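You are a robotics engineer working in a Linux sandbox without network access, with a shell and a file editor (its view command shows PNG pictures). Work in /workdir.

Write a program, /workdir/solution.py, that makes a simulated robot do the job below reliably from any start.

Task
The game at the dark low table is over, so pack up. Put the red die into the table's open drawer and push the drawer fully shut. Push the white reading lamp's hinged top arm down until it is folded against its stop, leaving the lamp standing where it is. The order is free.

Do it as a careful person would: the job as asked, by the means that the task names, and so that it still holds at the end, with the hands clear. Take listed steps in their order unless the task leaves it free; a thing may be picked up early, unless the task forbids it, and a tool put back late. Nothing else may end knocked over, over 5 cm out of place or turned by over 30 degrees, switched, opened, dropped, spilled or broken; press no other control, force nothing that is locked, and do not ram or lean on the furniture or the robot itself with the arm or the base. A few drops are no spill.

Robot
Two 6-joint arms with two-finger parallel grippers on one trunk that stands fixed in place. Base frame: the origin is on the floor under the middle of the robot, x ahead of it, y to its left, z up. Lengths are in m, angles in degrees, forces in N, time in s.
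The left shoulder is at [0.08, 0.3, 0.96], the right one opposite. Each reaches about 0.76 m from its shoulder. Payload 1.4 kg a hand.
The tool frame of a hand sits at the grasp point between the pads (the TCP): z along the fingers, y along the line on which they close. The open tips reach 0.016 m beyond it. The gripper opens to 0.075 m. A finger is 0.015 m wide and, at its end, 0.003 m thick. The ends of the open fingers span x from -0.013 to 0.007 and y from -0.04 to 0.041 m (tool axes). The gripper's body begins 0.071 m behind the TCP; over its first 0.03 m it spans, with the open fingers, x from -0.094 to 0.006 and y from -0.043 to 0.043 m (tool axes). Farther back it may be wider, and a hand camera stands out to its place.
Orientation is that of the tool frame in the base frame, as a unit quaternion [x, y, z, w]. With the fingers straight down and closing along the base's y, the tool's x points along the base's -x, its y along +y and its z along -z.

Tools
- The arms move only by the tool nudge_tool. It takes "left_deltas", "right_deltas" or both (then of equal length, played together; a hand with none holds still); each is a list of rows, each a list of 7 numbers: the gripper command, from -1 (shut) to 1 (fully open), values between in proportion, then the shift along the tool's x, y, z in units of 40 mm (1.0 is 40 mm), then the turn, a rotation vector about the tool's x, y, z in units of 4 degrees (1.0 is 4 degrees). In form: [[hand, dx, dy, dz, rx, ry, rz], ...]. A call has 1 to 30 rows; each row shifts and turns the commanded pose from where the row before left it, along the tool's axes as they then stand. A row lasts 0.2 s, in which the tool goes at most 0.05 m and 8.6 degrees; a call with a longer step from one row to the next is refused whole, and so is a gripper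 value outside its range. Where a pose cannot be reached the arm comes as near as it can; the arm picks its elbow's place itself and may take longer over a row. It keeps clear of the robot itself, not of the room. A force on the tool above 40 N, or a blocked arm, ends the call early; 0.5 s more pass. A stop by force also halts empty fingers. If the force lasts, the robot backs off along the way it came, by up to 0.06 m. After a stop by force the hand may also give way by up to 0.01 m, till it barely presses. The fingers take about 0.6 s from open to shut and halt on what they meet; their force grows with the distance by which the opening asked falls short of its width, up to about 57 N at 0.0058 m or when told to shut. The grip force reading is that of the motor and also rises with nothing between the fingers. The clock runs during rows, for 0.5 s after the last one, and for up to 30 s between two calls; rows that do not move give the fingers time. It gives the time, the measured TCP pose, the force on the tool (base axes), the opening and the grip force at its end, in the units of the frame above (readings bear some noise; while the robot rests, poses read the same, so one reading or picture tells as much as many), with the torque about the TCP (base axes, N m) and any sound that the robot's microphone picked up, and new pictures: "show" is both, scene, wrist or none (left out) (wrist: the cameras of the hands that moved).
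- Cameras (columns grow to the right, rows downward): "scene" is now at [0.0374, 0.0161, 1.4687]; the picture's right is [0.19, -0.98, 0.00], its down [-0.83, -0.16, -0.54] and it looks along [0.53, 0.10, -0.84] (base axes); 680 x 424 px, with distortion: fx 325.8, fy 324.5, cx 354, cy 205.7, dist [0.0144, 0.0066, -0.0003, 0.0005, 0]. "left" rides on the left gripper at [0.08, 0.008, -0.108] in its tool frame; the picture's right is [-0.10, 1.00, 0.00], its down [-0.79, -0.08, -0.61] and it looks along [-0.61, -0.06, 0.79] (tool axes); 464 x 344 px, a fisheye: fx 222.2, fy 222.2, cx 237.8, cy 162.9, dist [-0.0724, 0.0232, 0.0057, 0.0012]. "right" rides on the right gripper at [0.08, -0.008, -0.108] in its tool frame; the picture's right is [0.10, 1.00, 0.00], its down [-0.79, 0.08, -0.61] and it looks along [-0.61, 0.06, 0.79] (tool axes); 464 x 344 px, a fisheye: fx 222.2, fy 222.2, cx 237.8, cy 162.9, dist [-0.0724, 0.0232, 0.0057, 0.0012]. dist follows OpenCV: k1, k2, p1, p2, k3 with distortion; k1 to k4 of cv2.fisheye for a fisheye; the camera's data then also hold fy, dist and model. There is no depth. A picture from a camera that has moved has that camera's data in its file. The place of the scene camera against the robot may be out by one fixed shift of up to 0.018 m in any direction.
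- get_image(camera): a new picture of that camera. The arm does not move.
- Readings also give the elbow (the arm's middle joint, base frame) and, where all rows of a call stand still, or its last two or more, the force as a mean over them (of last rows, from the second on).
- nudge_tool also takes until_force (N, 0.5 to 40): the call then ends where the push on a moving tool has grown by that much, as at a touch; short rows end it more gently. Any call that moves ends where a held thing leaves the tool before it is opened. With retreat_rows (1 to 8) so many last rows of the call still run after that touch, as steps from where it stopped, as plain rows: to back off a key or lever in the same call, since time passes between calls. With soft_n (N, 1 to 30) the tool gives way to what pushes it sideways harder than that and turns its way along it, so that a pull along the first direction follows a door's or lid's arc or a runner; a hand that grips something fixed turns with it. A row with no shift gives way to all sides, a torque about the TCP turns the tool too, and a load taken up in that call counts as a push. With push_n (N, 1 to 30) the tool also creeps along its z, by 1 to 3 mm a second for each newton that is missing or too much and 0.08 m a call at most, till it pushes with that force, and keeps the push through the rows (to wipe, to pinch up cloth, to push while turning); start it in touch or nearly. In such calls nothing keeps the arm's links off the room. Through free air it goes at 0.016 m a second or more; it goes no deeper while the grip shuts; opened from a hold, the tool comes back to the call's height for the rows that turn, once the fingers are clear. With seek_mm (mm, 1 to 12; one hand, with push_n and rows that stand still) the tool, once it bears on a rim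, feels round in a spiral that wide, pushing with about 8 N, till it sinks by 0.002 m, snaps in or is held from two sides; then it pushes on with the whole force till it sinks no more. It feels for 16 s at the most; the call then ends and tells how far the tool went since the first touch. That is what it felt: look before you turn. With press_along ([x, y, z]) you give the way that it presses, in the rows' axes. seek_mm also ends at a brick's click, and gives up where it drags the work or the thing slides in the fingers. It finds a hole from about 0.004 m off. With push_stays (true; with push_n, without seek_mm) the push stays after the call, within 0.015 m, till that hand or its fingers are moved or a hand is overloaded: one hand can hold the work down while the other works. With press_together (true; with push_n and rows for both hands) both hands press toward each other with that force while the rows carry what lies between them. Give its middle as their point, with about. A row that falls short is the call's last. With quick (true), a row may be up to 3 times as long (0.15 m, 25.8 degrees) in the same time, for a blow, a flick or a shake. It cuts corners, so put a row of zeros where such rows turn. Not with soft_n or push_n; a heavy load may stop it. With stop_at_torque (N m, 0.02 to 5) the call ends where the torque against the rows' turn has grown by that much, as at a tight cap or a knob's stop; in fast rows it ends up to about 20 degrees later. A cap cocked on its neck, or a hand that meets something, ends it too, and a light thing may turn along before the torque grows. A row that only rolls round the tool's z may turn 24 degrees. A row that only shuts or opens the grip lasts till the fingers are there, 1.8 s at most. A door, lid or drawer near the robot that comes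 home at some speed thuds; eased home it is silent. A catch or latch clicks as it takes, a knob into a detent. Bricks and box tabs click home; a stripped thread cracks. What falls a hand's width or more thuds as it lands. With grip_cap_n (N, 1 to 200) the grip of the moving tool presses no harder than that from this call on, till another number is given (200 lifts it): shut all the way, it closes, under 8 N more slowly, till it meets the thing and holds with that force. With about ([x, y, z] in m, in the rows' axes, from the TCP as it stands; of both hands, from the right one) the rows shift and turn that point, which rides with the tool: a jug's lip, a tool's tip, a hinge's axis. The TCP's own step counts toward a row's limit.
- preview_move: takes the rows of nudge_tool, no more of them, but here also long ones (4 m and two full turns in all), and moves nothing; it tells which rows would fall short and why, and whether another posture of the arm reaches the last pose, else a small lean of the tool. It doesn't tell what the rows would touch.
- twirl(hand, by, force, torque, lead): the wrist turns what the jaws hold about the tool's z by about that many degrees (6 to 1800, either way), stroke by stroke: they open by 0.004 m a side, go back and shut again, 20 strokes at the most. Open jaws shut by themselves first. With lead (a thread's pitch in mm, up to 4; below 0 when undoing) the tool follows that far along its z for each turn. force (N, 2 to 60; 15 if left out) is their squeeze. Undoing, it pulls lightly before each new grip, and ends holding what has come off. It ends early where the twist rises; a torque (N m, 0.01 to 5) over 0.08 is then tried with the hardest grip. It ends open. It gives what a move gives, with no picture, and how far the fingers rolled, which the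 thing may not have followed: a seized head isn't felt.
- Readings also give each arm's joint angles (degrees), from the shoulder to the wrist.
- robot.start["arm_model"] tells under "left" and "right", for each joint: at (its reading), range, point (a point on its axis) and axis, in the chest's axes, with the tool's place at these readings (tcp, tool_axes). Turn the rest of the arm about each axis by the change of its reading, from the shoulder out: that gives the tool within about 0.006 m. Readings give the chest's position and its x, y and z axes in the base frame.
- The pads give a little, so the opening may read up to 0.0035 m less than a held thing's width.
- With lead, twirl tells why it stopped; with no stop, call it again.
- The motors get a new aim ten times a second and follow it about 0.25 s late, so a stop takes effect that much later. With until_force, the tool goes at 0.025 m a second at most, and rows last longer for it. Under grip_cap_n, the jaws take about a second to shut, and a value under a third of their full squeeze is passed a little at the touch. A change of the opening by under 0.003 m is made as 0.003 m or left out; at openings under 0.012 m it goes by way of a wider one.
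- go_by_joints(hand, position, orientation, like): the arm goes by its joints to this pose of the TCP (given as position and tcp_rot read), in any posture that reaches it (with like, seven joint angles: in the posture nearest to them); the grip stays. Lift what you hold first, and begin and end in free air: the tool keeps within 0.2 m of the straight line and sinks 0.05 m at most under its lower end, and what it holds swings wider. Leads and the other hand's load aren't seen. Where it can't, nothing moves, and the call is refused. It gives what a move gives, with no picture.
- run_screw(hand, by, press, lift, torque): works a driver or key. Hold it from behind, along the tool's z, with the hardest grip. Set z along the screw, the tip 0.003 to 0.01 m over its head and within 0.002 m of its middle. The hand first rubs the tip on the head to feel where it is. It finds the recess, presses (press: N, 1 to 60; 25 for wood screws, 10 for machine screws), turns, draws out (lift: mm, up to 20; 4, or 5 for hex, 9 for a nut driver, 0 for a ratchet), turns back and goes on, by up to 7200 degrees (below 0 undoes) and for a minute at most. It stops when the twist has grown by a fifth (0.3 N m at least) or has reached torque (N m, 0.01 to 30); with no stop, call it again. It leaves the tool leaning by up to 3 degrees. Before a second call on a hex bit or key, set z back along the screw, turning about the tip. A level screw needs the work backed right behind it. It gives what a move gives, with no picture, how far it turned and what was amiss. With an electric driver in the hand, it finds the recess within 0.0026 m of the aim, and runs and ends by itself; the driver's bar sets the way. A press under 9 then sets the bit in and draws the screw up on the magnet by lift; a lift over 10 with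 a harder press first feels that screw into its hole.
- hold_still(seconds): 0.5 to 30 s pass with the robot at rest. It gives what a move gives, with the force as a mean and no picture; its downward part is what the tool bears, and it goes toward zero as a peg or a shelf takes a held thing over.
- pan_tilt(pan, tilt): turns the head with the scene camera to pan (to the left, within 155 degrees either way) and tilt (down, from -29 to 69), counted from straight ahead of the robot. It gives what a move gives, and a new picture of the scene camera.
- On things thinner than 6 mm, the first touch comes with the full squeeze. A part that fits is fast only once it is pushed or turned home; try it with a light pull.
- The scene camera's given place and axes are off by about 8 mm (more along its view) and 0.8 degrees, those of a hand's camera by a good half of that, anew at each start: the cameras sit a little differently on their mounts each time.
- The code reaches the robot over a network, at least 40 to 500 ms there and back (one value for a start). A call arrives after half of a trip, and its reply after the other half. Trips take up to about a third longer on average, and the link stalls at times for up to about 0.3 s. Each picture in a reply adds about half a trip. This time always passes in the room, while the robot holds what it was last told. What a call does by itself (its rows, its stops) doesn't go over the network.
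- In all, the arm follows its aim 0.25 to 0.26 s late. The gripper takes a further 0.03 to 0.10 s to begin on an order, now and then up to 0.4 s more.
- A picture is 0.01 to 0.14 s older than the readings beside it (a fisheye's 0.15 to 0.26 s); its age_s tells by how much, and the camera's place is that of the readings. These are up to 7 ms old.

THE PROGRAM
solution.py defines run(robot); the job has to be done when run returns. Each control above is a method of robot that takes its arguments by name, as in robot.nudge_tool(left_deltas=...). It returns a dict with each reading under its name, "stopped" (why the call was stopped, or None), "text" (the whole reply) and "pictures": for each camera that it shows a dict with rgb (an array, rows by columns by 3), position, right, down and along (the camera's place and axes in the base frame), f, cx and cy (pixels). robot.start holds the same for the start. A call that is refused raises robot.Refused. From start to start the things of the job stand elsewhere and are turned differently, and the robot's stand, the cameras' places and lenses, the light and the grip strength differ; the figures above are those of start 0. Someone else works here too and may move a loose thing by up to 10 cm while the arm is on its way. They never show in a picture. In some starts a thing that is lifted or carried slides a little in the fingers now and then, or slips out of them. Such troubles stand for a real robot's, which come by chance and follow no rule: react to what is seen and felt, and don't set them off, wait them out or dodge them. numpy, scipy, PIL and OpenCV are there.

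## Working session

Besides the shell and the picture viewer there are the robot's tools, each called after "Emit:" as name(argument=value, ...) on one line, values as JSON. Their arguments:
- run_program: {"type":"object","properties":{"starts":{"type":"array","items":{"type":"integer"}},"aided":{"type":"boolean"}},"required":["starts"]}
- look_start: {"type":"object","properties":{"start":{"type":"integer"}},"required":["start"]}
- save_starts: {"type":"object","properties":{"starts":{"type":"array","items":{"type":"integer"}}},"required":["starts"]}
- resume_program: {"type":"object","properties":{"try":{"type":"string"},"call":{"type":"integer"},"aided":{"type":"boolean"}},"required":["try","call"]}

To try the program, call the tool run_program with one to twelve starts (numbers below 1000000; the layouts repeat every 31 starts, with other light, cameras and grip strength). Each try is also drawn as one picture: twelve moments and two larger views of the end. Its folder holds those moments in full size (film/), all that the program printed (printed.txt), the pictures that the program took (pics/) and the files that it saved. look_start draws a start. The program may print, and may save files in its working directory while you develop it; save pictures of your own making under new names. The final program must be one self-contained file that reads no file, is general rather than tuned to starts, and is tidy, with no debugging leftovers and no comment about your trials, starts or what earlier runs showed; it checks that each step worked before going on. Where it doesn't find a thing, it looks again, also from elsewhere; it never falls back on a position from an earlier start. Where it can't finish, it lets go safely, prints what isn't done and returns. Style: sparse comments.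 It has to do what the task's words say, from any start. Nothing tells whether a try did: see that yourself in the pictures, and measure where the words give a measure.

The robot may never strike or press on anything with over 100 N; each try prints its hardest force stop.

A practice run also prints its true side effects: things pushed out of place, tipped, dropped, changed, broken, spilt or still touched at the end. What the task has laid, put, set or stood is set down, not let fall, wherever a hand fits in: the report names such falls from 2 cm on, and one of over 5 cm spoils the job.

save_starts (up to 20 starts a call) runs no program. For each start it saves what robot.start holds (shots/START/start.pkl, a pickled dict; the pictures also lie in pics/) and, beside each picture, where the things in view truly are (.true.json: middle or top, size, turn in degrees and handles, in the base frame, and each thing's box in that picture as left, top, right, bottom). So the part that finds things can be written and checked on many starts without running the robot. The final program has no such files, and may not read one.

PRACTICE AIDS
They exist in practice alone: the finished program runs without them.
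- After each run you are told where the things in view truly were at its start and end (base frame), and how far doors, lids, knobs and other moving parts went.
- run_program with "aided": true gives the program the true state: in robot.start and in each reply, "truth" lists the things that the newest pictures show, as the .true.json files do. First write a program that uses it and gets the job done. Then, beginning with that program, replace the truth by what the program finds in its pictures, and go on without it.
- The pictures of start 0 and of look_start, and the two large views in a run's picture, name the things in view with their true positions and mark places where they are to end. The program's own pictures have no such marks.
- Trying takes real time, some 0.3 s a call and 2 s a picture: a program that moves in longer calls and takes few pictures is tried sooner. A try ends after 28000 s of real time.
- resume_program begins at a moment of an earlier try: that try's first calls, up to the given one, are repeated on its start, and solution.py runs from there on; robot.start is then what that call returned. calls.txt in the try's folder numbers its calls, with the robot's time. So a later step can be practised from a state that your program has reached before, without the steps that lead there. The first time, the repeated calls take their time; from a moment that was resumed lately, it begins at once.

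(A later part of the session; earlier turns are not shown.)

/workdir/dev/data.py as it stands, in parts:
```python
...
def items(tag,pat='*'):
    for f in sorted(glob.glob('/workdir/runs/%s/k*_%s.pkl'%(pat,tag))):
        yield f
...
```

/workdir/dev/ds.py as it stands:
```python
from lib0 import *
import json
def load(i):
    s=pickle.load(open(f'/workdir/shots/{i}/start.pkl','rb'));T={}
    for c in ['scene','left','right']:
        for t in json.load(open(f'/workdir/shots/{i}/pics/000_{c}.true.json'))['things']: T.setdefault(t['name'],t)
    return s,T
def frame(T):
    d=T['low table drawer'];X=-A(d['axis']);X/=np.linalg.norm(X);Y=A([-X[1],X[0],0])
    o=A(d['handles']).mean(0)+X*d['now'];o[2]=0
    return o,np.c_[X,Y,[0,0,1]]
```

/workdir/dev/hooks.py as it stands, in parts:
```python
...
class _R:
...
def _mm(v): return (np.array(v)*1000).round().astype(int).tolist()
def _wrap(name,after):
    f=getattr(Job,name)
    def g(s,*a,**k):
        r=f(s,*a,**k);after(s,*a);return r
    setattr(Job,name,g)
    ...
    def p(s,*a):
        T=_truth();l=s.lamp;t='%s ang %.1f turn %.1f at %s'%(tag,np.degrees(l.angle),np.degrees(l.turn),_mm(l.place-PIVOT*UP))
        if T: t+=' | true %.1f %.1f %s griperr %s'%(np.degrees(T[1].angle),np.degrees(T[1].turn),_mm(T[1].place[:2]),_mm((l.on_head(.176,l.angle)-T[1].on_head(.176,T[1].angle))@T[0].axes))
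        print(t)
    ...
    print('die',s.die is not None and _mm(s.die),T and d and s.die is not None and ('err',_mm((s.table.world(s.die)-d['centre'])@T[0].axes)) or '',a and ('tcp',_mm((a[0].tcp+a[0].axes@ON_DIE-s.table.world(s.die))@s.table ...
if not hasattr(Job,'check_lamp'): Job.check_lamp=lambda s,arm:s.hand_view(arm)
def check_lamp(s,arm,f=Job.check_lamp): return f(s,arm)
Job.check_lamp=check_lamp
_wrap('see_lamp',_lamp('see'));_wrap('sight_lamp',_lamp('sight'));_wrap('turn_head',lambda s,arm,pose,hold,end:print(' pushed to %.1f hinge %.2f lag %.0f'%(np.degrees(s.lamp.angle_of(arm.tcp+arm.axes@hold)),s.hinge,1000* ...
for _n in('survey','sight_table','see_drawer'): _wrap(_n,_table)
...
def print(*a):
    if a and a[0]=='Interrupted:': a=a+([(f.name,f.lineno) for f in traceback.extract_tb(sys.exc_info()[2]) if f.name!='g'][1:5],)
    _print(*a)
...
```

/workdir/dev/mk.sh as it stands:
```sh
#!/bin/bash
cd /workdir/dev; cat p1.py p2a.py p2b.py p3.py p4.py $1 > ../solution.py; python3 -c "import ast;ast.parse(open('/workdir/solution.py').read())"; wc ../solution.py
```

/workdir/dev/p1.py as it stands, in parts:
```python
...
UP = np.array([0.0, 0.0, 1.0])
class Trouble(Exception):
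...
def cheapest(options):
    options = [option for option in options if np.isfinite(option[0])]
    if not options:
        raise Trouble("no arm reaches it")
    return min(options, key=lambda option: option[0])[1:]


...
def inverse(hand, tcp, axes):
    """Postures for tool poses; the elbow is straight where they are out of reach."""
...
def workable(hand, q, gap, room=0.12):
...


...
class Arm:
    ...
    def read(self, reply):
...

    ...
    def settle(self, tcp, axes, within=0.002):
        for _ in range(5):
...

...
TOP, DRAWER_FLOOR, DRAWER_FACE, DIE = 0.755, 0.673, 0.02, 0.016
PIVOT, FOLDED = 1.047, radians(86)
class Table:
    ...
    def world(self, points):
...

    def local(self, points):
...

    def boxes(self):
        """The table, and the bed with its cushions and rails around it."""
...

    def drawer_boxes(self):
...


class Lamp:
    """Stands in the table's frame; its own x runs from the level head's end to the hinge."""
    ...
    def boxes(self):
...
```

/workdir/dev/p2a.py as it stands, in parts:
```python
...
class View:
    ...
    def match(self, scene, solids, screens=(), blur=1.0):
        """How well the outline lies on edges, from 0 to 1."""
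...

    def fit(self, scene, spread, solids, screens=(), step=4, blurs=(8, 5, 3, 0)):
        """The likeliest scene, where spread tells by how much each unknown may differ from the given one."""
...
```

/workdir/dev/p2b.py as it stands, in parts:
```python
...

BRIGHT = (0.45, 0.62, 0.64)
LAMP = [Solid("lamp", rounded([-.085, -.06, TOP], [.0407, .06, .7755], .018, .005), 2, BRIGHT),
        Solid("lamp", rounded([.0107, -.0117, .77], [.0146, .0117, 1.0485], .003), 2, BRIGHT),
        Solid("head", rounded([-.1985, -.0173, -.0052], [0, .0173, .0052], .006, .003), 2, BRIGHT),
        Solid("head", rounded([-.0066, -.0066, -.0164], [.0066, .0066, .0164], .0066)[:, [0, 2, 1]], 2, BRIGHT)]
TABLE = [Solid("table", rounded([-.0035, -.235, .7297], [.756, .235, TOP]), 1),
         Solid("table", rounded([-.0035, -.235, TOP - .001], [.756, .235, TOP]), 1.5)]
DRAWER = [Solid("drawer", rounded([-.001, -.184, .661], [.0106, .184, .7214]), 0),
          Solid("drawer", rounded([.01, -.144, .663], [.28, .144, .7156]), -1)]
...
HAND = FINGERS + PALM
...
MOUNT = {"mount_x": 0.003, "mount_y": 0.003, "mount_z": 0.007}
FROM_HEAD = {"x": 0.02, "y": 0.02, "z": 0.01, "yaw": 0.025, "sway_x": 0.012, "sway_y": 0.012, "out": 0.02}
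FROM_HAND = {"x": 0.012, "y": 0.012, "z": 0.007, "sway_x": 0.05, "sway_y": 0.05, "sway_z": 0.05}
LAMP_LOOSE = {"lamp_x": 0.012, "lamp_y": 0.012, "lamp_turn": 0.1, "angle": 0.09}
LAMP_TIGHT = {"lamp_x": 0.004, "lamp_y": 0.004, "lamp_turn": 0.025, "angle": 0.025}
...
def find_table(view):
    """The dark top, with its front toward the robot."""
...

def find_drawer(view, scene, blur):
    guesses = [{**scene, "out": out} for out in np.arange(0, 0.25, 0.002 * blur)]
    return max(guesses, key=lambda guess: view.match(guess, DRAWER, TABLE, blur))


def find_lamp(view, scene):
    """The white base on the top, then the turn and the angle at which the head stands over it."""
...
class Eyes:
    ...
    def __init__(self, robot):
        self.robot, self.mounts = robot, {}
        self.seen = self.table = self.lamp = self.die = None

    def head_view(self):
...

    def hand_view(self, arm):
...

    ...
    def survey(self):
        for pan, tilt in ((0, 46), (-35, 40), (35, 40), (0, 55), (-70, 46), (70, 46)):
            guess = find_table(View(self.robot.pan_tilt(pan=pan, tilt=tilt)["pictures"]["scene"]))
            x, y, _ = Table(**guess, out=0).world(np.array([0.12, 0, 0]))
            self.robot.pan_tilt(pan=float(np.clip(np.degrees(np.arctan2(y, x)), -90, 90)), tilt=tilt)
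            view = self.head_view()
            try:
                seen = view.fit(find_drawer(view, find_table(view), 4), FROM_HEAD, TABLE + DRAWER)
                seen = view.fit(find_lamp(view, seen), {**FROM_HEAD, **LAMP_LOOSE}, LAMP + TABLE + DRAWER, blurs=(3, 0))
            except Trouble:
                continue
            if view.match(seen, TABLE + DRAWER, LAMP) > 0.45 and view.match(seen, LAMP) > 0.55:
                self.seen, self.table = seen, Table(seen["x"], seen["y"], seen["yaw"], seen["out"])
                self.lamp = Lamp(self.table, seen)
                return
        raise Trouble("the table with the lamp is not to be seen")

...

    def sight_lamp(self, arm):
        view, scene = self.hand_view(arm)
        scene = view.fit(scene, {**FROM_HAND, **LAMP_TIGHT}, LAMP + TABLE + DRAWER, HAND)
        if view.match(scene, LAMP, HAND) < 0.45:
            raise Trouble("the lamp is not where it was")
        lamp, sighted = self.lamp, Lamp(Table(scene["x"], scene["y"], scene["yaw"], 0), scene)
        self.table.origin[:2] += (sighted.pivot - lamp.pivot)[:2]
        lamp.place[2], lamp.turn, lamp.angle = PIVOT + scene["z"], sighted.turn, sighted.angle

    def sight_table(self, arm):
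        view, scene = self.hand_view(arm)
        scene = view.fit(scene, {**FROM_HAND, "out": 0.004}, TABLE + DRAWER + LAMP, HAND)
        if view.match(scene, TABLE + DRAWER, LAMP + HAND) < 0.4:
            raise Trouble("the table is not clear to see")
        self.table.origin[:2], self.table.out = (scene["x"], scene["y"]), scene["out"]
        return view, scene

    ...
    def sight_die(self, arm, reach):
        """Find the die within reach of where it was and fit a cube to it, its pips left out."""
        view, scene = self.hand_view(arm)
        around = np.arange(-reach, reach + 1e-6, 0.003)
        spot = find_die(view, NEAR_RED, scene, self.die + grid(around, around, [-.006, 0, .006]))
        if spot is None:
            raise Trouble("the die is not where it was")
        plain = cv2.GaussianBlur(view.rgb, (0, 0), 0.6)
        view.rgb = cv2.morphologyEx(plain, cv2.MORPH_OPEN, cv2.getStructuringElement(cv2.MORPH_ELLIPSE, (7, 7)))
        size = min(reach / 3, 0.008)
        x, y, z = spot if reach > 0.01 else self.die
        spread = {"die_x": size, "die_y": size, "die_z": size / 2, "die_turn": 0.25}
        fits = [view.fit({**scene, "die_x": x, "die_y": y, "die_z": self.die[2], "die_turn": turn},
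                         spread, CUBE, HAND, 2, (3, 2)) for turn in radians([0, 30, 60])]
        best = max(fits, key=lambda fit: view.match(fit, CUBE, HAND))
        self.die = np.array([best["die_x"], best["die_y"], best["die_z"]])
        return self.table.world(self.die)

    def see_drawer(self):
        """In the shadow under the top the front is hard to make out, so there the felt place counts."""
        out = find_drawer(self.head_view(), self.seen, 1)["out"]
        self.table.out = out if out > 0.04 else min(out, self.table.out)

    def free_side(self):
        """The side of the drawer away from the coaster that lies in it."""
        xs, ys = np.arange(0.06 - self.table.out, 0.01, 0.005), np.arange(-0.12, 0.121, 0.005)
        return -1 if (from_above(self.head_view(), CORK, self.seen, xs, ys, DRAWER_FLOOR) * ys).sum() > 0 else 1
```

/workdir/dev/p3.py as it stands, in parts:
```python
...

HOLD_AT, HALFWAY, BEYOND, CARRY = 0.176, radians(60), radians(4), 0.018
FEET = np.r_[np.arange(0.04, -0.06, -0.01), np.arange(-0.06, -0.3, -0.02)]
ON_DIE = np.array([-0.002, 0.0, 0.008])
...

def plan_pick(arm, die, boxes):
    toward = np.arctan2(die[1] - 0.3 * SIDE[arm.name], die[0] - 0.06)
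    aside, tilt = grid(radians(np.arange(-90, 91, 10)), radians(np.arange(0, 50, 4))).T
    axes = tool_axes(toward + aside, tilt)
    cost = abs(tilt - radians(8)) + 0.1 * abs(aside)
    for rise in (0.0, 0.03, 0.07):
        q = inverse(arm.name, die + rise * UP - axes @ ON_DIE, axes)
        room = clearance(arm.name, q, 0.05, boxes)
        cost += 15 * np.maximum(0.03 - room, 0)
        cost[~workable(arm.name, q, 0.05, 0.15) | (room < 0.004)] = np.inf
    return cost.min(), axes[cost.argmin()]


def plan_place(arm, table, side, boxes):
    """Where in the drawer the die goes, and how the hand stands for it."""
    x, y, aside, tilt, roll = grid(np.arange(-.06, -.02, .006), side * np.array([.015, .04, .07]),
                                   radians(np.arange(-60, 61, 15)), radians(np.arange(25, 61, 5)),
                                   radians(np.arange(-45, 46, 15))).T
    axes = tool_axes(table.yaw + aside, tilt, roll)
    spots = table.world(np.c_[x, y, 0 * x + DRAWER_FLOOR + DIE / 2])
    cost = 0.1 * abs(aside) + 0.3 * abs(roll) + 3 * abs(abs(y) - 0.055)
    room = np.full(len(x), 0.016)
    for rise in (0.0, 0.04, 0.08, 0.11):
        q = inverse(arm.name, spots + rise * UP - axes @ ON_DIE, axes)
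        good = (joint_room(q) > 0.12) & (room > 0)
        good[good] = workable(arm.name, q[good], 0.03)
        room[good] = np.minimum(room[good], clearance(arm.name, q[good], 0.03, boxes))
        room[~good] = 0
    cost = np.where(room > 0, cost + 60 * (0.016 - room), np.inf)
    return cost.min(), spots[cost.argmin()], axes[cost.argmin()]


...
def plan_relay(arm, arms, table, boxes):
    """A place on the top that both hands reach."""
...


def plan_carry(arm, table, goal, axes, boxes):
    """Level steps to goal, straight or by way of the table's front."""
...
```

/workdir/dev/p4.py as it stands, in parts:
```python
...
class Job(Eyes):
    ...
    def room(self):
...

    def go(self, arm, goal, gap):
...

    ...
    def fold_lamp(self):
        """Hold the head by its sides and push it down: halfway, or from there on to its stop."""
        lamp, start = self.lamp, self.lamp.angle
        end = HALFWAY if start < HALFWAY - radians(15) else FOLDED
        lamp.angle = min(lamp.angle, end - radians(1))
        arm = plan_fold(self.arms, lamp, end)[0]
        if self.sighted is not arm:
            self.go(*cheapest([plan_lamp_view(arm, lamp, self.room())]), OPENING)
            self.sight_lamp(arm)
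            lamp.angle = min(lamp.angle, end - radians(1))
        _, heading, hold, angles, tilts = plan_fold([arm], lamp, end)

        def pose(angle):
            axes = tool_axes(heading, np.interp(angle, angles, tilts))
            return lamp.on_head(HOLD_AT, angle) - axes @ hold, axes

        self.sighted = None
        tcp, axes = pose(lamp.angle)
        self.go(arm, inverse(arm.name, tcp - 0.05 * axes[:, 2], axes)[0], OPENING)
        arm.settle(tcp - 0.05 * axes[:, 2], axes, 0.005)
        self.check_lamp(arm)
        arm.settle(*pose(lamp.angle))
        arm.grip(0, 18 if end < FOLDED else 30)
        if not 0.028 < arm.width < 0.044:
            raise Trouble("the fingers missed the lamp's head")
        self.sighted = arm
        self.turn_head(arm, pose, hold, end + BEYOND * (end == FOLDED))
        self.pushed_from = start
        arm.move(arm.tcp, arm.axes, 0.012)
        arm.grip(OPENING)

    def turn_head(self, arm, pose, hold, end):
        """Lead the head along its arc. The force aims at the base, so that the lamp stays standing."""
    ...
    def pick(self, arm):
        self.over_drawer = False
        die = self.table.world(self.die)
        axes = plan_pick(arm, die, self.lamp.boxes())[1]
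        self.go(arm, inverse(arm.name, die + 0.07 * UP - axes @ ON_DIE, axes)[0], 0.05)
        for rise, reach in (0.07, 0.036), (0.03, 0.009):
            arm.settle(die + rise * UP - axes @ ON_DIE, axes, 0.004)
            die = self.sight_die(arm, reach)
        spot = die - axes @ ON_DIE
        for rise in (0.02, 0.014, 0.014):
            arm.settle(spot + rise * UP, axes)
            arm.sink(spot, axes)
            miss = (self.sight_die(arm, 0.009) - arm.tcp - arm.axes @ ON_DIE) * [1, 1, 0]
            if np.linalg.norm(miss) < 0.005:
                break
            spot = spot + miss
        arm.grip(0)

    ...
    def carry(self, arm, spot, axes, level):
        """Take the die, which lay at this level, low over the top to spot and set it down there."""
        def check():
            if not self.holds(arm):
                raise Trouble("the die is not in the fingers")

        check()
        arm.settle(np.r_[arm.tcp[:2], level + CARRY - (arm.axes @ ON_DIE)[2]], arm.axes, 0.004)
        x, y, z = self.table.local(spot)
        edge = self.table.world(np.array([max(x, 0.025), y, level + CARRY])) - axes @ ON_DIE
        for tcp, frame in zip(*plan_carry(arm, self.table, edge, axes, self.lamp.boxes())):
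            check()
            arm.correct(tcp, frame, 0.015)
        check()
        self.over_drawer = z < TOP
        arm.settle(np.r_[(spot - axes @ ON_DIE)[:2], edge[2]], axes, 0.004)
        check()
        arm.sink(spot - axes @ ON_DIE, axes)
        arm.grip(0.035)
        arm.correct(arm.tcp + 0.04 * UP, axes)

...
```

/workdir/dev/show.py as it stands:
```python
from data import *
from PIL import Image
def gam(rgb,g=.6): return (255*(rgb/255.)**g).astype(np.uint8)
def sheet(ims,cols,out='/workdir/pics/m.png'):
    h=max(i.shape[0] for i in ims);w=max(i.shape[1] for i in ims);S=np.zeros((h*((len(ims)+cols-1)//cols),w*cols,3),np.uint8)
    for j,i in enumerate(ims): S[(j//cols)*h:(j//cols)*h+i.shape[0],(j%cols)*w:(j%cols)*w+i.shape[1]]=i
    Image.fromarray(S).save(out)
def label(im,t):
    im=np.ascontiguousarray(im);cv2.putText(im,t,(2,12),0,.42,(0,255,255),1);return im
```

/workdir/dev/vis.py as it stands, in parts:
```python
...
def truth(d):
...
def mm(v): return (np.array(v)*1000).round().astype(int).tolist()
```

```bash
cd /workdir/dev; python3 - <<'E'
import re
def sub(f,a,b):
    s=open(f).read();assert s.count(a)==1,(f,a,s.count(a));open(f,'w').write(s.replace(a,b))
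sub('p2b.py','BRIGHT = (0.45, 0.62, 0.64)','BRIGHT, DARK = (0.45, 0.62, 0.64), (-0.64, -0.7, -0.3)')
sub('p2b.py','[.0106, .184, .7214]), 0),','[.0106, .184, .7214]), 0, DARK),')
sub('p2b.py','"sway_y": 0.012, "out": 0.02}','"sway_y": 0.012}')
sub('p2b.py','''def find_drawer(view, scene, blur):
    guesses = [{**scene, "out": out} for out in np.arange(0, 0.25, 0.002 * blur)]
    return max(guesses, key=lambda guess: view.match(guess, DRAWER, TABLE, blur))
''','''def find_drawer(view, scene):
    """How clearly the front shows where it shows best, clear of the top's shadow, and how far out that is."""
    return max((view.match({**scene, "out": out}, DRAWER, TABLE), out) for out in np.arange(0.06, 0.24, 0.002))
''')
sub('p2b.py','''                seen = view.fit(find_drawer(view, find_table(view), 4), FROM_HEAD, TABLE + DRAWER)
                seen = view.fit(find_lamp(view, seen), {**FROM_HEAD, **LAMP_LOOSE}, LAMP + TABLE + DRAWER, blurs=(3, 0))
            except Trouble:
                continue
            if view.match(seen, TABLE + DRAWER, LAMP) > 0.45 and view.match(seen, LAMP) > 0.55:
''','''                seen = view.fit(find_table(view), FROM_HEAD, TABLE)
                seen = find_lamp(view, {**seen, "out": find_drawer(view, seen)[1]})
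                seen = view.fit(seen, {**FROM_HEAD, **LAMP_LOOSE, "out": 0.015}, LAMP + TABLE + DRAWER)
            except Trouble:
                continue
            self.drawer_shows = view.match(seen, DRAWER, TABLE)
            if view.match(seen, TABLE, LAMP) > 0.4 and view.match(seen, LAMP) > 0.55 and self.drawer_shows > 0.35:
''')
sub('p2b.py','self.seen = self.table = self.lamp = self.die = None','self.seen = self.table = self.lamp = self.die = self.drawer_shows = None')
sub('p2b.py','''    def sight_lamp(self, arm):
        view, scene = self.hand_view(arm)
        scene = view.fit(scene, {**FROM_HAND, **LAMP_TIGHT}, LAMP + TABLE + DRAWER, HAND)
        if view.match(scene, LAMP, HAND) < 0.45:
            raise Trouble("the lamp is not where it was")
        lamp, sighted = self.lamp, Lamp(Table(scene["x"], scene["y"], scene["yaw"], 0), scene)
        self.table.origin[:2] += (sighted.pivot - lamp.pivot)[:2]
''','''    def sight_lamp(self, arm, reach):
        view, scene = self.hand_view(arm)
        scene = view.fit(scene, {**FROM_HAND, **LAMP_TIGHT}, LAMP + TABLE + DRAWER, HAND)
        lamp, sighted = self.lamp, Lamp(Table(scene["x"], scene["y"], scene["yaw"], 0), scene)
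        shift = (sighted.pivot - lamp.pivot)[:2]
        if view.match(scene, LAMP, HAND) < 0.4 or np.linalg.norm(shift) > reach:
            raise Trouble("the lamp is not where it was")
        self.table.origin[:2] += shift
''')
sub('p2b.py','''{**FROM_HAND, "out": 0.004}, TABLE''','''FROM_HAND, TABLE''')
sub('p2b.py','''        self.table.origin[:2], self.table.out = (scene["x"], scene["y"]), scene["out"]
''','''        self.table.origin[:2] = scene["x"], scene["y"]
''')
sub('p2b.py','''        return self.table.world(self.die)
''','''        return self.table.world(self.die), self.table.yaw + best["die_turn"]
''')
sub('p2b.py','''        """In the shadow under the top the front is hard to make out, so there the felt place counts."""
        out = find_drawer(self.head_view(), self.seen, 1)["out"]
        self.table.out = out if out > 0.04 else min(out, self.table.out)
''','''        """Where the front does not show, the place at which it was last felt counts."""
        shows, out = find_drawer(self.head_view(), self.seen)
        if shows > 0.85 * self.drawer_shows:
            self.table.out = out
''')
sub('p2b.py','np.arange(0.06 - self.table.out, 0.01, 0.005)','np.linspace(0.06 - self.table.out, 0.01, 15)')
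sub('p3.py','''def plan_pick(arm, die, boxes):
''','''def plan_pick(arm, die, boxes, turn=None):
    """How the hand stands over the die: square to its faces if their turn is known and there is room."""
''')
sub('p3.py','''    cost = abs(tilt - radians(8)) + 0.1 * abs(aside)
''','''    cost = abs(tilt - radians(8)) + 0.1 * abs(aside)
    if turn is not None:
        cost += 0.25 * np.sin(2 * (toward + aside - turn)) ** 2
''')
sub('p4.py','''            self.sight_lamp(arm)
''','''            self.sight_lamp(arm, 0.06)
''')
sub('p4.py','''        self.check_lamp(arm)
''','''        self.sight_lamp(arm, 0.025)
''')
sub('p4.py','''        self.sighted = arm
        self.turn_head(arm, pose, hold, end + BEYOND * (end == FOLDED))
        self.pushed_from = start
''','''        self.sighted, self.pushed_from = arm, start
        self.turn_head(arm, pose, hold, end + BEYOND * (end == FOLDED))
''')
sub('p4.py','''        self.over_drawer = False
        die = self.table.world(self.die)
        axes = plan_pick(arm, die, self.lamp.boxes())[1]
        self.go(arm, inverse(arm.name, die + 0.07 * UP - axes @ ON_DIE, axes)[0], 0.05)
        for rise, reach in (0.07, 0.036), (0.03, 0.009):
            arm.settle(die + rise * UP - axes @ ON_DIE, axes, 0.004)
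            die = self.sight_die(arm, reach)
        spot = die - axes @ ON_DIE
''','''        self.over_drawer = False
        die, turn = self.table.world(self.die), None
        for _ in range(2):
            axes = plan_pick(arm, die, self.lamp.boxes(), turn)[1]
            above = die + 0.07 * UP - axes @ ON_DIE
            self.go(arm, inverse(arm.name, above, axes)[0], 0.05)
            arm.settle(above, axes, 0.004)
            die, turn = self.sight_die(arm, 0.036)
        arm.settle(die + 0.03 * UP - axes @ ON_DIE, axes, 0.004)
        spot = self.sight_die(arm, 0.009)[0] - axes @ ON_DIE
''')
sub('p4.py','miss = (self.sight_die(arm, 0.009) - arm.tcp','miss = (self.sight_die(arm, 0.009)[0] - arm.tcp')
sub('hooks.py','''if not hasattr(Job,'check_lamp'): Job.check_lamp=lambda s,arm:s.hand_view(arm)
def check_lamp(s,arm,f=Job.check_lamp): return f(s,arm)
Job.check_lamp=check_lamp
''','''def check_drawer(s,*a): s.hand_view(s.busy)
_wrap('shut_drawer',check_drawer)
_f=Arm.follow
def _follow(s,tcps,axes,*a,**k):
    t0,a0,aim0=s.tcp,s.axes,s.aim
    try: _f(s,tcps,axes,*a,**k)
    except Trouble:
        print(' stop: lag before',_mm(np.linalg.norm(aim0[0]-t0)),'asked',_mm(np.linalg.norm(tcps[-1]-t0)),'step',_mm(np.linalg.norm(tcps[-1]-aim0[0])),'dq',np.degrees(inverse(s.name,tcps[-1],axes[-1])-inverse(s.name,t0,a0))[0].round().tolist(),'rot %.0f'%np.degrees(Rotation.from_matrix(a0.T@axes[-1]).magnitude()),'F',s.force);raise
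Arm.follow=_follow
''')
E
cat > h10.py <<'E'
from vis import *
import sys
exec(open('p3.py').read())
import ds
P={}
for i in range(31):
    s,T=ds.load(i);o,R=ds.frame(T);P.setdefault(tuple((o[:2]*40).round())+(round(np.arctan2(R[1,0],R[0,0])*8),),(i,o,np.arctan2(R[1,0],R[0,0])))
print([(i,mm(o[:2]),round(np.degrees(y))) for i,o,y in P.values()])
class A:
    def __init__(s,n): s.name=n
arms=[A('left'),A('right')];rng=np.random.default_rng(0)
for i,o,yaw in P.values():
    t=Table(o[0],o[1],yaw,.12);l=Lamp(t,dict(lamp_x=.184,lamp_y=-.1,lamp_turn=0,angle=FOLDED));room=t.boxes()+t.drawer_boxes()+l.boxes();res={};mis=[]
    pl={(a,side):plan_place(a,t,side,room) for a in arms for side in (-1,1)}
    for n in range(30):
        die=t.world(np.array([rng.uniform(.015,.24),rng.uniform(-.01,.22),.763]));side=rng.choice([-1,1]);turn=rng.uniform(0,1.57)
        picks={a:plan_pick(a,die,l.boxes())[0] for a in arms};costs={a:picks[a]+pl[a,side][0] for a in arms};direct=np.isfinite(min(costs.values()))
        try:
            arm=cheapest((costs[a] if direct else picks[a],a) for a in arms)[0]
        except Trouble: res.setdefault('nopick',[]).append(mm(t.local(die)[:2]));continue
        try:
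            spot,axes=pl[arm,side][1:] if direct else plan_relay(arm,arms,t,l.boxes())
            ax=plan_pick(arm,die,l.boxes(),turn)[1];mis.append(abs((np.degrees(np.arctan2(ax[1,1],ax[0,1])-turn)+45)%90-45))
            arm.axes=ax;arm.tcp=die+CARRY*UP-ax@ON_DIE
            x,y,z=t.local(spot);edge=t.world(np.array([max(x,.025),y,.763+CARRY]))-axes@ON_DIE
            plan_carry(arm,t,edge,axes,l.boxes());k='ok' if direct else 'relay';res[k]=res.get(k,0)+1
        except Trouble: res.setdefault('nocarry',[]).append(mm(t.local(die)[:2]))
    print(i,res,'mis',np.quantile(mis,[.5,.9]).round())
E
python3 h10.py
```

```text
[(0, [582, -58], 45), (1, [511, 13], 45), (6, [579, -157], -45), (7, [511, 84], 45), (8, [470, -152], 0), (10, [508, -16], -45), (15, [437, -157], -45), (18, [511, -58], 45), (21, [437, -87], -45), (22, [582, -199], 45), (26, [420, -202], 0), (27, [508, -228], -45)]
0 {'relay': 8, 'ok': 20, 'nopick': [[233, -7], [230, 24]]} mis [ 7. 13.]
1 {'ok': 30} mis [ 4. 13.]
6 {'ok': 7, 'nopick': [[121, 200], [210, 136], [167, 63], [119, 107], [125, 217], [195, 101], [151, 141], [203, 78], [239, 170], [212, 10], [193, 174], [182, 186], [173, 179], [110, 215], [128, 163], [209, 151], [188, 121], [110, 125], [169, 179], [146, -1], [201, 112], [239, 71], [184, 91]]} mis [ 8. 17.]
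7 {'ok': 30} mis [3. 9.]
8 {'ok': 26, 'nocarry': [[59, 214], [212, 196], [217, 211]], 'nopick': [[237, 88]]} mis [ 4. 21.]
10 {'nopick': [[186, 131], [124, 220], [202, 50], [190, 190], [149, 156], [156, 196], [194, 125], [216, 96], [124, 153], [167, 141], [111, 133], [164, 162], [95, 200]], 'ok': 17} mis [ 8. 17.]
15 {'ok': 30} mis [ 2. 16.]
18 {'ok': 30} mis [4. 9.]
21 {'ok': 29, 'nopick': [[208, -10]]} mis [ 3. 20.]
22 {'ok': 28, 'nopick': [[206, 57], [221, 24]]} mis [ 4. 17.]
26 {'ok': 30} mis [ 5. 15.]
27 {'ok': 28, 'nopick': [[218, 175], [212, 141]]} mis [ 6. 17.]
```

```bash
cd /workdir/dev; cat > h11.py <<'E'
from vis import *
import ds,os
def sh(p): return min(np.hypot(p[0]-.06,p[1]-.3),np.hypot(p[0]-.06,p[1]+.3))
seen=set()
for run in sorted(os.listdir('/workdir/runs')):
    fs=list(items('first',run))+list(items('survey',run));gs=list(items('wdie',run))+list(items('sightdie',run))
    st=run.split('start')[1]
    if not fs or not gs or st in seen: continue
    seen.add(st)
    a=get(fs[0]);A=truth(a);pa=np.array(a['truth']['dice']['centre']);out=''
    last=pa
    for g in gs:
        b=get(g);B=truth(b);pb=np.array(b['truth']['dice']['centre'])
        if np.linalg.norm(pb-last)>.02: out+=' -> %s r %.3f'%(mm([B['die_x'],B['die_y']]),sh(pb));last=pb
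    if out:print(run,mm([A['die_x'],A['die_y']]),'r %.3f'%sh(pa),out)
print(len(seen))
o=[]
for i in range(40):
    s,T=ds.load(i);org,R=ds.frame(T);p=np.array(T['dice']['centre']);o.append('%d:%s %.2f'%(i,mm(((p-org)@R)[:2]),sh(p)))
print(' '.join(o))
E
python3 h11.py
```

```text
016_start0 [177, 217] r 0.500  -> [45, 131] r 0.517
016_start8 [115, 94] r 0.578  -> [51, 59] r 0.505
017_start7 [168, 139] r 0.472  -> [232, 211] r 0.476
018_start27 [163, 16] r 0.575  -> [255, 8] r 0.642
019_start19 [151, 223] r 0.480  -> [43, 130] r 0.517
019_start70 [115, 94] r 0.578  -> [133, 25] r 0.570
21
0:[177, 217] 0.50 1:[77, 163] 0.41 2:[107, 150] 0.52 3:[75, -3] 0.56 4:[104, 23] 0.54 5:[74, 182] 0.39 6:[88, 84] 0.66 7:[168, 139] 0.47 8:[115, 94] 0.58 9:[57, 64] 0.49 10:[14, 4] 0.54 11:[55, 96] 0.55 12:[41, -9] 0.55 13:[123, -15] 0.59 14:[30, 123] 0.66 15:[164, 62] 0.54 16:[120, 21] 0.55 17:[39, 166] 0.63 18:[122, 221] 0.40 19:[151, 223] 0.48 20:[13, 126] 0.59 21:[73, 97] 0.55 22:[134, 81] 0.61 23:[166, 88] 0.52 24:[233, 138] 0.52 25:[14, 22] 0.52 26:[165, 146] 0.58 27:[163, 16] 0.57 28:[136, 164] 0.63 29:[118, -12] 0.58 30:[19, -11] 0.55 31:[177, 217] 0.50 32:[77, 163] 0.41 33:[107, 150] 0.52 34:[75, -3] 0.56 35:[104, 23] 0.54 36:[74, 182] 0.39 37:[88, 84] 0.66 38:[168, 139] 0.47 39:[115, 94] 0.58
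```

```bash
cd /workdir/dev; cat > h12.py <<'E'
exec(open('h10.py').read().split("for i,o,yaw in P.values():")[0])
for i,o,yaw in P.values():
    t=Table(o[0],o[1],yaw,.12);l=Lamp(t,dict(lamp_x=.184,lamp_y=-.1,lamp_turn=0,angle=FOLDED));room=t.boxes()+t.drawer_boxes()+l.boxes();res={};mis=[]
    pl={(a,side):plan_place(a,t,side,room) for a in arms for side in (-1,1)}
    print(i,{(a.name[0],s):round(p[0],2) for (a,s),p in pl.items()})
    if i not in(8,26,0,18,22):continue
    for n in range(120):
        die=t.world(np.array([rng.uniform(.015,.24),rng.uniform(-.01,.22),.763]));side=rng.choice([-1,1]);turn=rng.uniform(0,1.57)
        picks={a:plan_pick(a,die,l.boxes())[0] for a in arms};costs={a:picks[a]+pl[a,side][0] for a in arms};direct=np.isfinite(min(costs.values()))
        try:
            arm=cheapest((costs[a] if direct else picks[a],a) for a in arms)[0]
        except Trouble: continue
        try:
            spot,axes=pl[arm,side][1:] if direct else plan_relay(arm,arms,t,l.boxes())
            ax=plan_pick(arm,die,l.boxes(),turn)[1]
            arm.axes=ax;arm.tcp=die+CARRY*UP-ax@ON_DIE
            x,y,z=t.local(spot);edge=t.world(np.array([max(x,.025),y,.763+CARRY]))-axes@ON_DIE
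            plan_carry(arm,t,edge,axes,l.boxes())
        except Trouble:
            print('  ',arm.name,direct,side,mm(t.local(die)[:2]),np.degrees(inverse(arm.name,arm.tcp,ax))[0].round(),mm(t.local(spot)[:2]),np.degrees(inverse(arm.name,edge,axes))[0].round(),workable(arm.name,inverse(arm.name,edge,axes),DIE,.03))
E
python3 h12.py
```

```text
[(0, [582, -58], 45), (1, [511, 13], 45), (6, [579, -157], -45), (7, [511, 84], 45), (8, [470, -152], 0), (10, [508, -16], -45), (15, [437, -157], -45), (18, [511, -58], 45), (21, [437, -87], -45), (22, [582, -199], 45), (26, [420, -202], 0), (27, [508, -228], -45)]
0 {('l', -1): np.float64(inf), ('l', 1): np.float64(0.57), ('r', -1): np.float64(0.13), ('r', 1): np.float64(0.13)}
1 {('l', -1): np.float64(0.51), ('l', 1): np.float64(0.13), ('r', -1): np.float64(0.13), ('r', 1): np.float64(0.13)}
6 {('l', -1): np.float64(0.47), ('l', 1): np.float64(0.47), ('r', -1): np.float64(0.13), ('r', 1): np.float64(0.13)}
7 {('l', -1): np.float64(0.13), ('l', 1): np.float64(0.13), ('r', -1): np.float64(0.13), ('r', 1): np.float64(0.13)}
8 {('l', -1): np.float64(0.21), ('l', 1): np.float64(0.13), ('r', -1): np.float64(0.13), ('r', 1): np.float64(0.13)}
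   left True -1 [59, 214] [-27.  22.  29.  72.  -2.  10.] [-24, -15] [-53.   5.   0.  68.  31. -45.] [False]
   left True -1 [212, 196] [-26.  14.  23.  35.  17. -16.] [-24, -15] [-53.   5.   0.  68.  31. -45.] [False]
   left True -1 [217, 211] [-19.  17.  31.  29.  -9.   8.] [-24, -15] [-53.   5.   0.  68.  31. -45.] [False]
   left True -1 [124, 220] [-23.  26.  40.  49.   0.  -0.] [-24, -15] [-53.   5.   0.  68.  31. -45.] [False]
   left True -1 [190, 190] [-20.  17.  27.  38. -16.  17.] [-24, -15] [-53.   5.   0.  68.  31. -45.] [False]
   left True -1 [52, 176] [-31.  24.  32.  67.  -5.  20.] [-24, -15] [-53.   5.   0.  68.  31. -45.] [False]
   left True -1 [95, 200] [-26.  27.  40.  53.  -0.   0.] [-24, -15] [-53.   5.   0.  68.  31. -45.] [False]
   left True -1 [77, 206] [-28.  24.  33.  66.  13. -40.] [-24, -15] [-53.   5.   0.  68.  31. -45.] [False]
   left True -1 [109, 211] [-24.  23.  31.  59.  -8.  20.] [-24, -15] [-53.   5.   0.  68.  31. -45.] [False]
   left True -1 [113, 216] [-23.  22.  30.  60.  -8.  20.] [-24, -15] [-53.   5.   0.  68.  31. -45.] [False]
   left True -1 [18, 204] [-31.  28.  40.  72.  -5.  39.] [-24, -15] [-53.   5.   0.  68.  31. -45.] [False]
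   left True -1 [106, 190] [-26.  21.  28.  59.  -4.  10.] [-24, -15] [-53.   5.   0.  68.  31. -45.] [False]
10 {('l', -1): np.float64(0.13), ('l', 1): np.float64(0.13), ('r', -1): np.float64(0.13), ('r', 1): np.float64(0.51)}
15 {('l', -1): np.float64(0.13), ('l', 1): np.float64(0.13), ('r', -1): np.float64(0.13), ('r', 1): np.float64(0.13)}
18 {('l', -1): np.float64(0.78), ('l', 1): np.float64(0.16), ('r', -1): np.float64(0.13), ('r', 1): np.float64(0.13)}
21 {('l', -1): np.float64(0.13), ('l', 1): np.float64(0.13), ('r', -1): np.float64(0.13), ('r', 1): np.float64(0.13)}
22 {('l', -1): np.float64(inf), ('l', 1): np.float64(inf), ('r', -1): np.float64(0.13), ('r', 1): np.float64(0.13)}
26 {('l', -1): np.float64(0.58), ('l', 1): np.float64(0.13), ('r', -1): np.float64(0.13), ('r', 1): np.float64(0.13)}
27 {('l', -1): np.float64(0.55), ('l', 1): np.float64(0.47), ('r', -1): np.float64(0.13), ('r', 1): np.float64(0.13)}
```

```bash
cd /workdir/dev; cat > ed.py <<'E'
def sub(f,a,b):
    s=open(f).read();assert s.count(a)==1,(f,a,s.count(a));open(f,'w').write(s.replace(a,b))
E
python3 - <<'E'
from ed import *
sub('p3.py','HOLD_AT, HALFWAY, BEYOND, CARRY = 0.176, radians(60), radians(4), 0.018','HOLD_AT, HALFWAY, BEYOND = 0.176, radians(60), radians(4)\nCARRY, BRINK = 0.018, 0.025')
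sub('p3.py','''    for rise in (0.0, 0.04, 0.08, 0.11):
        q = inverse(arm.name, spots + rise * UP - axes @ ON_DIE, axes)
''','''    brink = table.world(np.c_[0 * x + BRINK, y, 0 * x + TOP + DIE / 2 + CARRY])
    for stage in [spots + rise * UP for rise in (0.0, 0.04, 0.08, 0.11)] + [brink]:
        q = inverse(arm.name, stage - axes @ ON_DIE, axes)
''')
sub('p4.py','max(x, 0.025)','max(x, BRINK)')
E
python3 h12.py | tail -n +2| sed 's/np.float64//g'; ./mk.sh hooks.py
```

```text
0 {('l', -1): (inf), ('l', 1): (0.57), ('r', -1): (0.13), ('r', 1): (0.13)}
1 {('l', -1): (0.51), ('l', 1): (0.13), ('r', -1): (0.13), ('r', 1): (0.13)}
6 {('l', -1): (inf), ('l', 1): (inf), ('r', -1): (0.13), ('r', 1): (0.13)}
7 {('l', -1): (0.13), ('l', 1): (0.13), ('r', -1): (0.13), ('r', 1): (0.13)}
8 {('l', -1): (0.58), ('l', 1): (0.13), ('r', -1): (0.13), ('r', 1): (0.13)}
10 {('l', -1): (0.13), ('l', 1): (0.13), ('r', -1): (0.13), ('r', 1): (0.51)}
15 {('l', -1): (0.13), ('l', 1): (0.13), ('r', -1): (0.13), ('r', 1): (0.13)}
18 {('l', -1): (0.78), ('l', 1): (0.16), ('r', -1): (0.13), ('r', 1): (0.13)}
21 {('l', -1): (0.13), ('l', 1): (0.13), ('r', -1): (0.13), ('r', 1): (0.13)}
22 {('l', -1): (inf), ('l', 1): (inf), ('r', -1): (0.13), ('r', 1): (0.13)}
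26 {('l', -1): (0.67), ('l', 1): (0.13), ('r', -1): (0.13), ('r', 1): (0.13)}
27 {('l', -1): (inf), ('l', 1): (inf), ('r', -1): (0.13), ('r', 1): (0.13)}
 1221  7325 60964 ../solution.py
```

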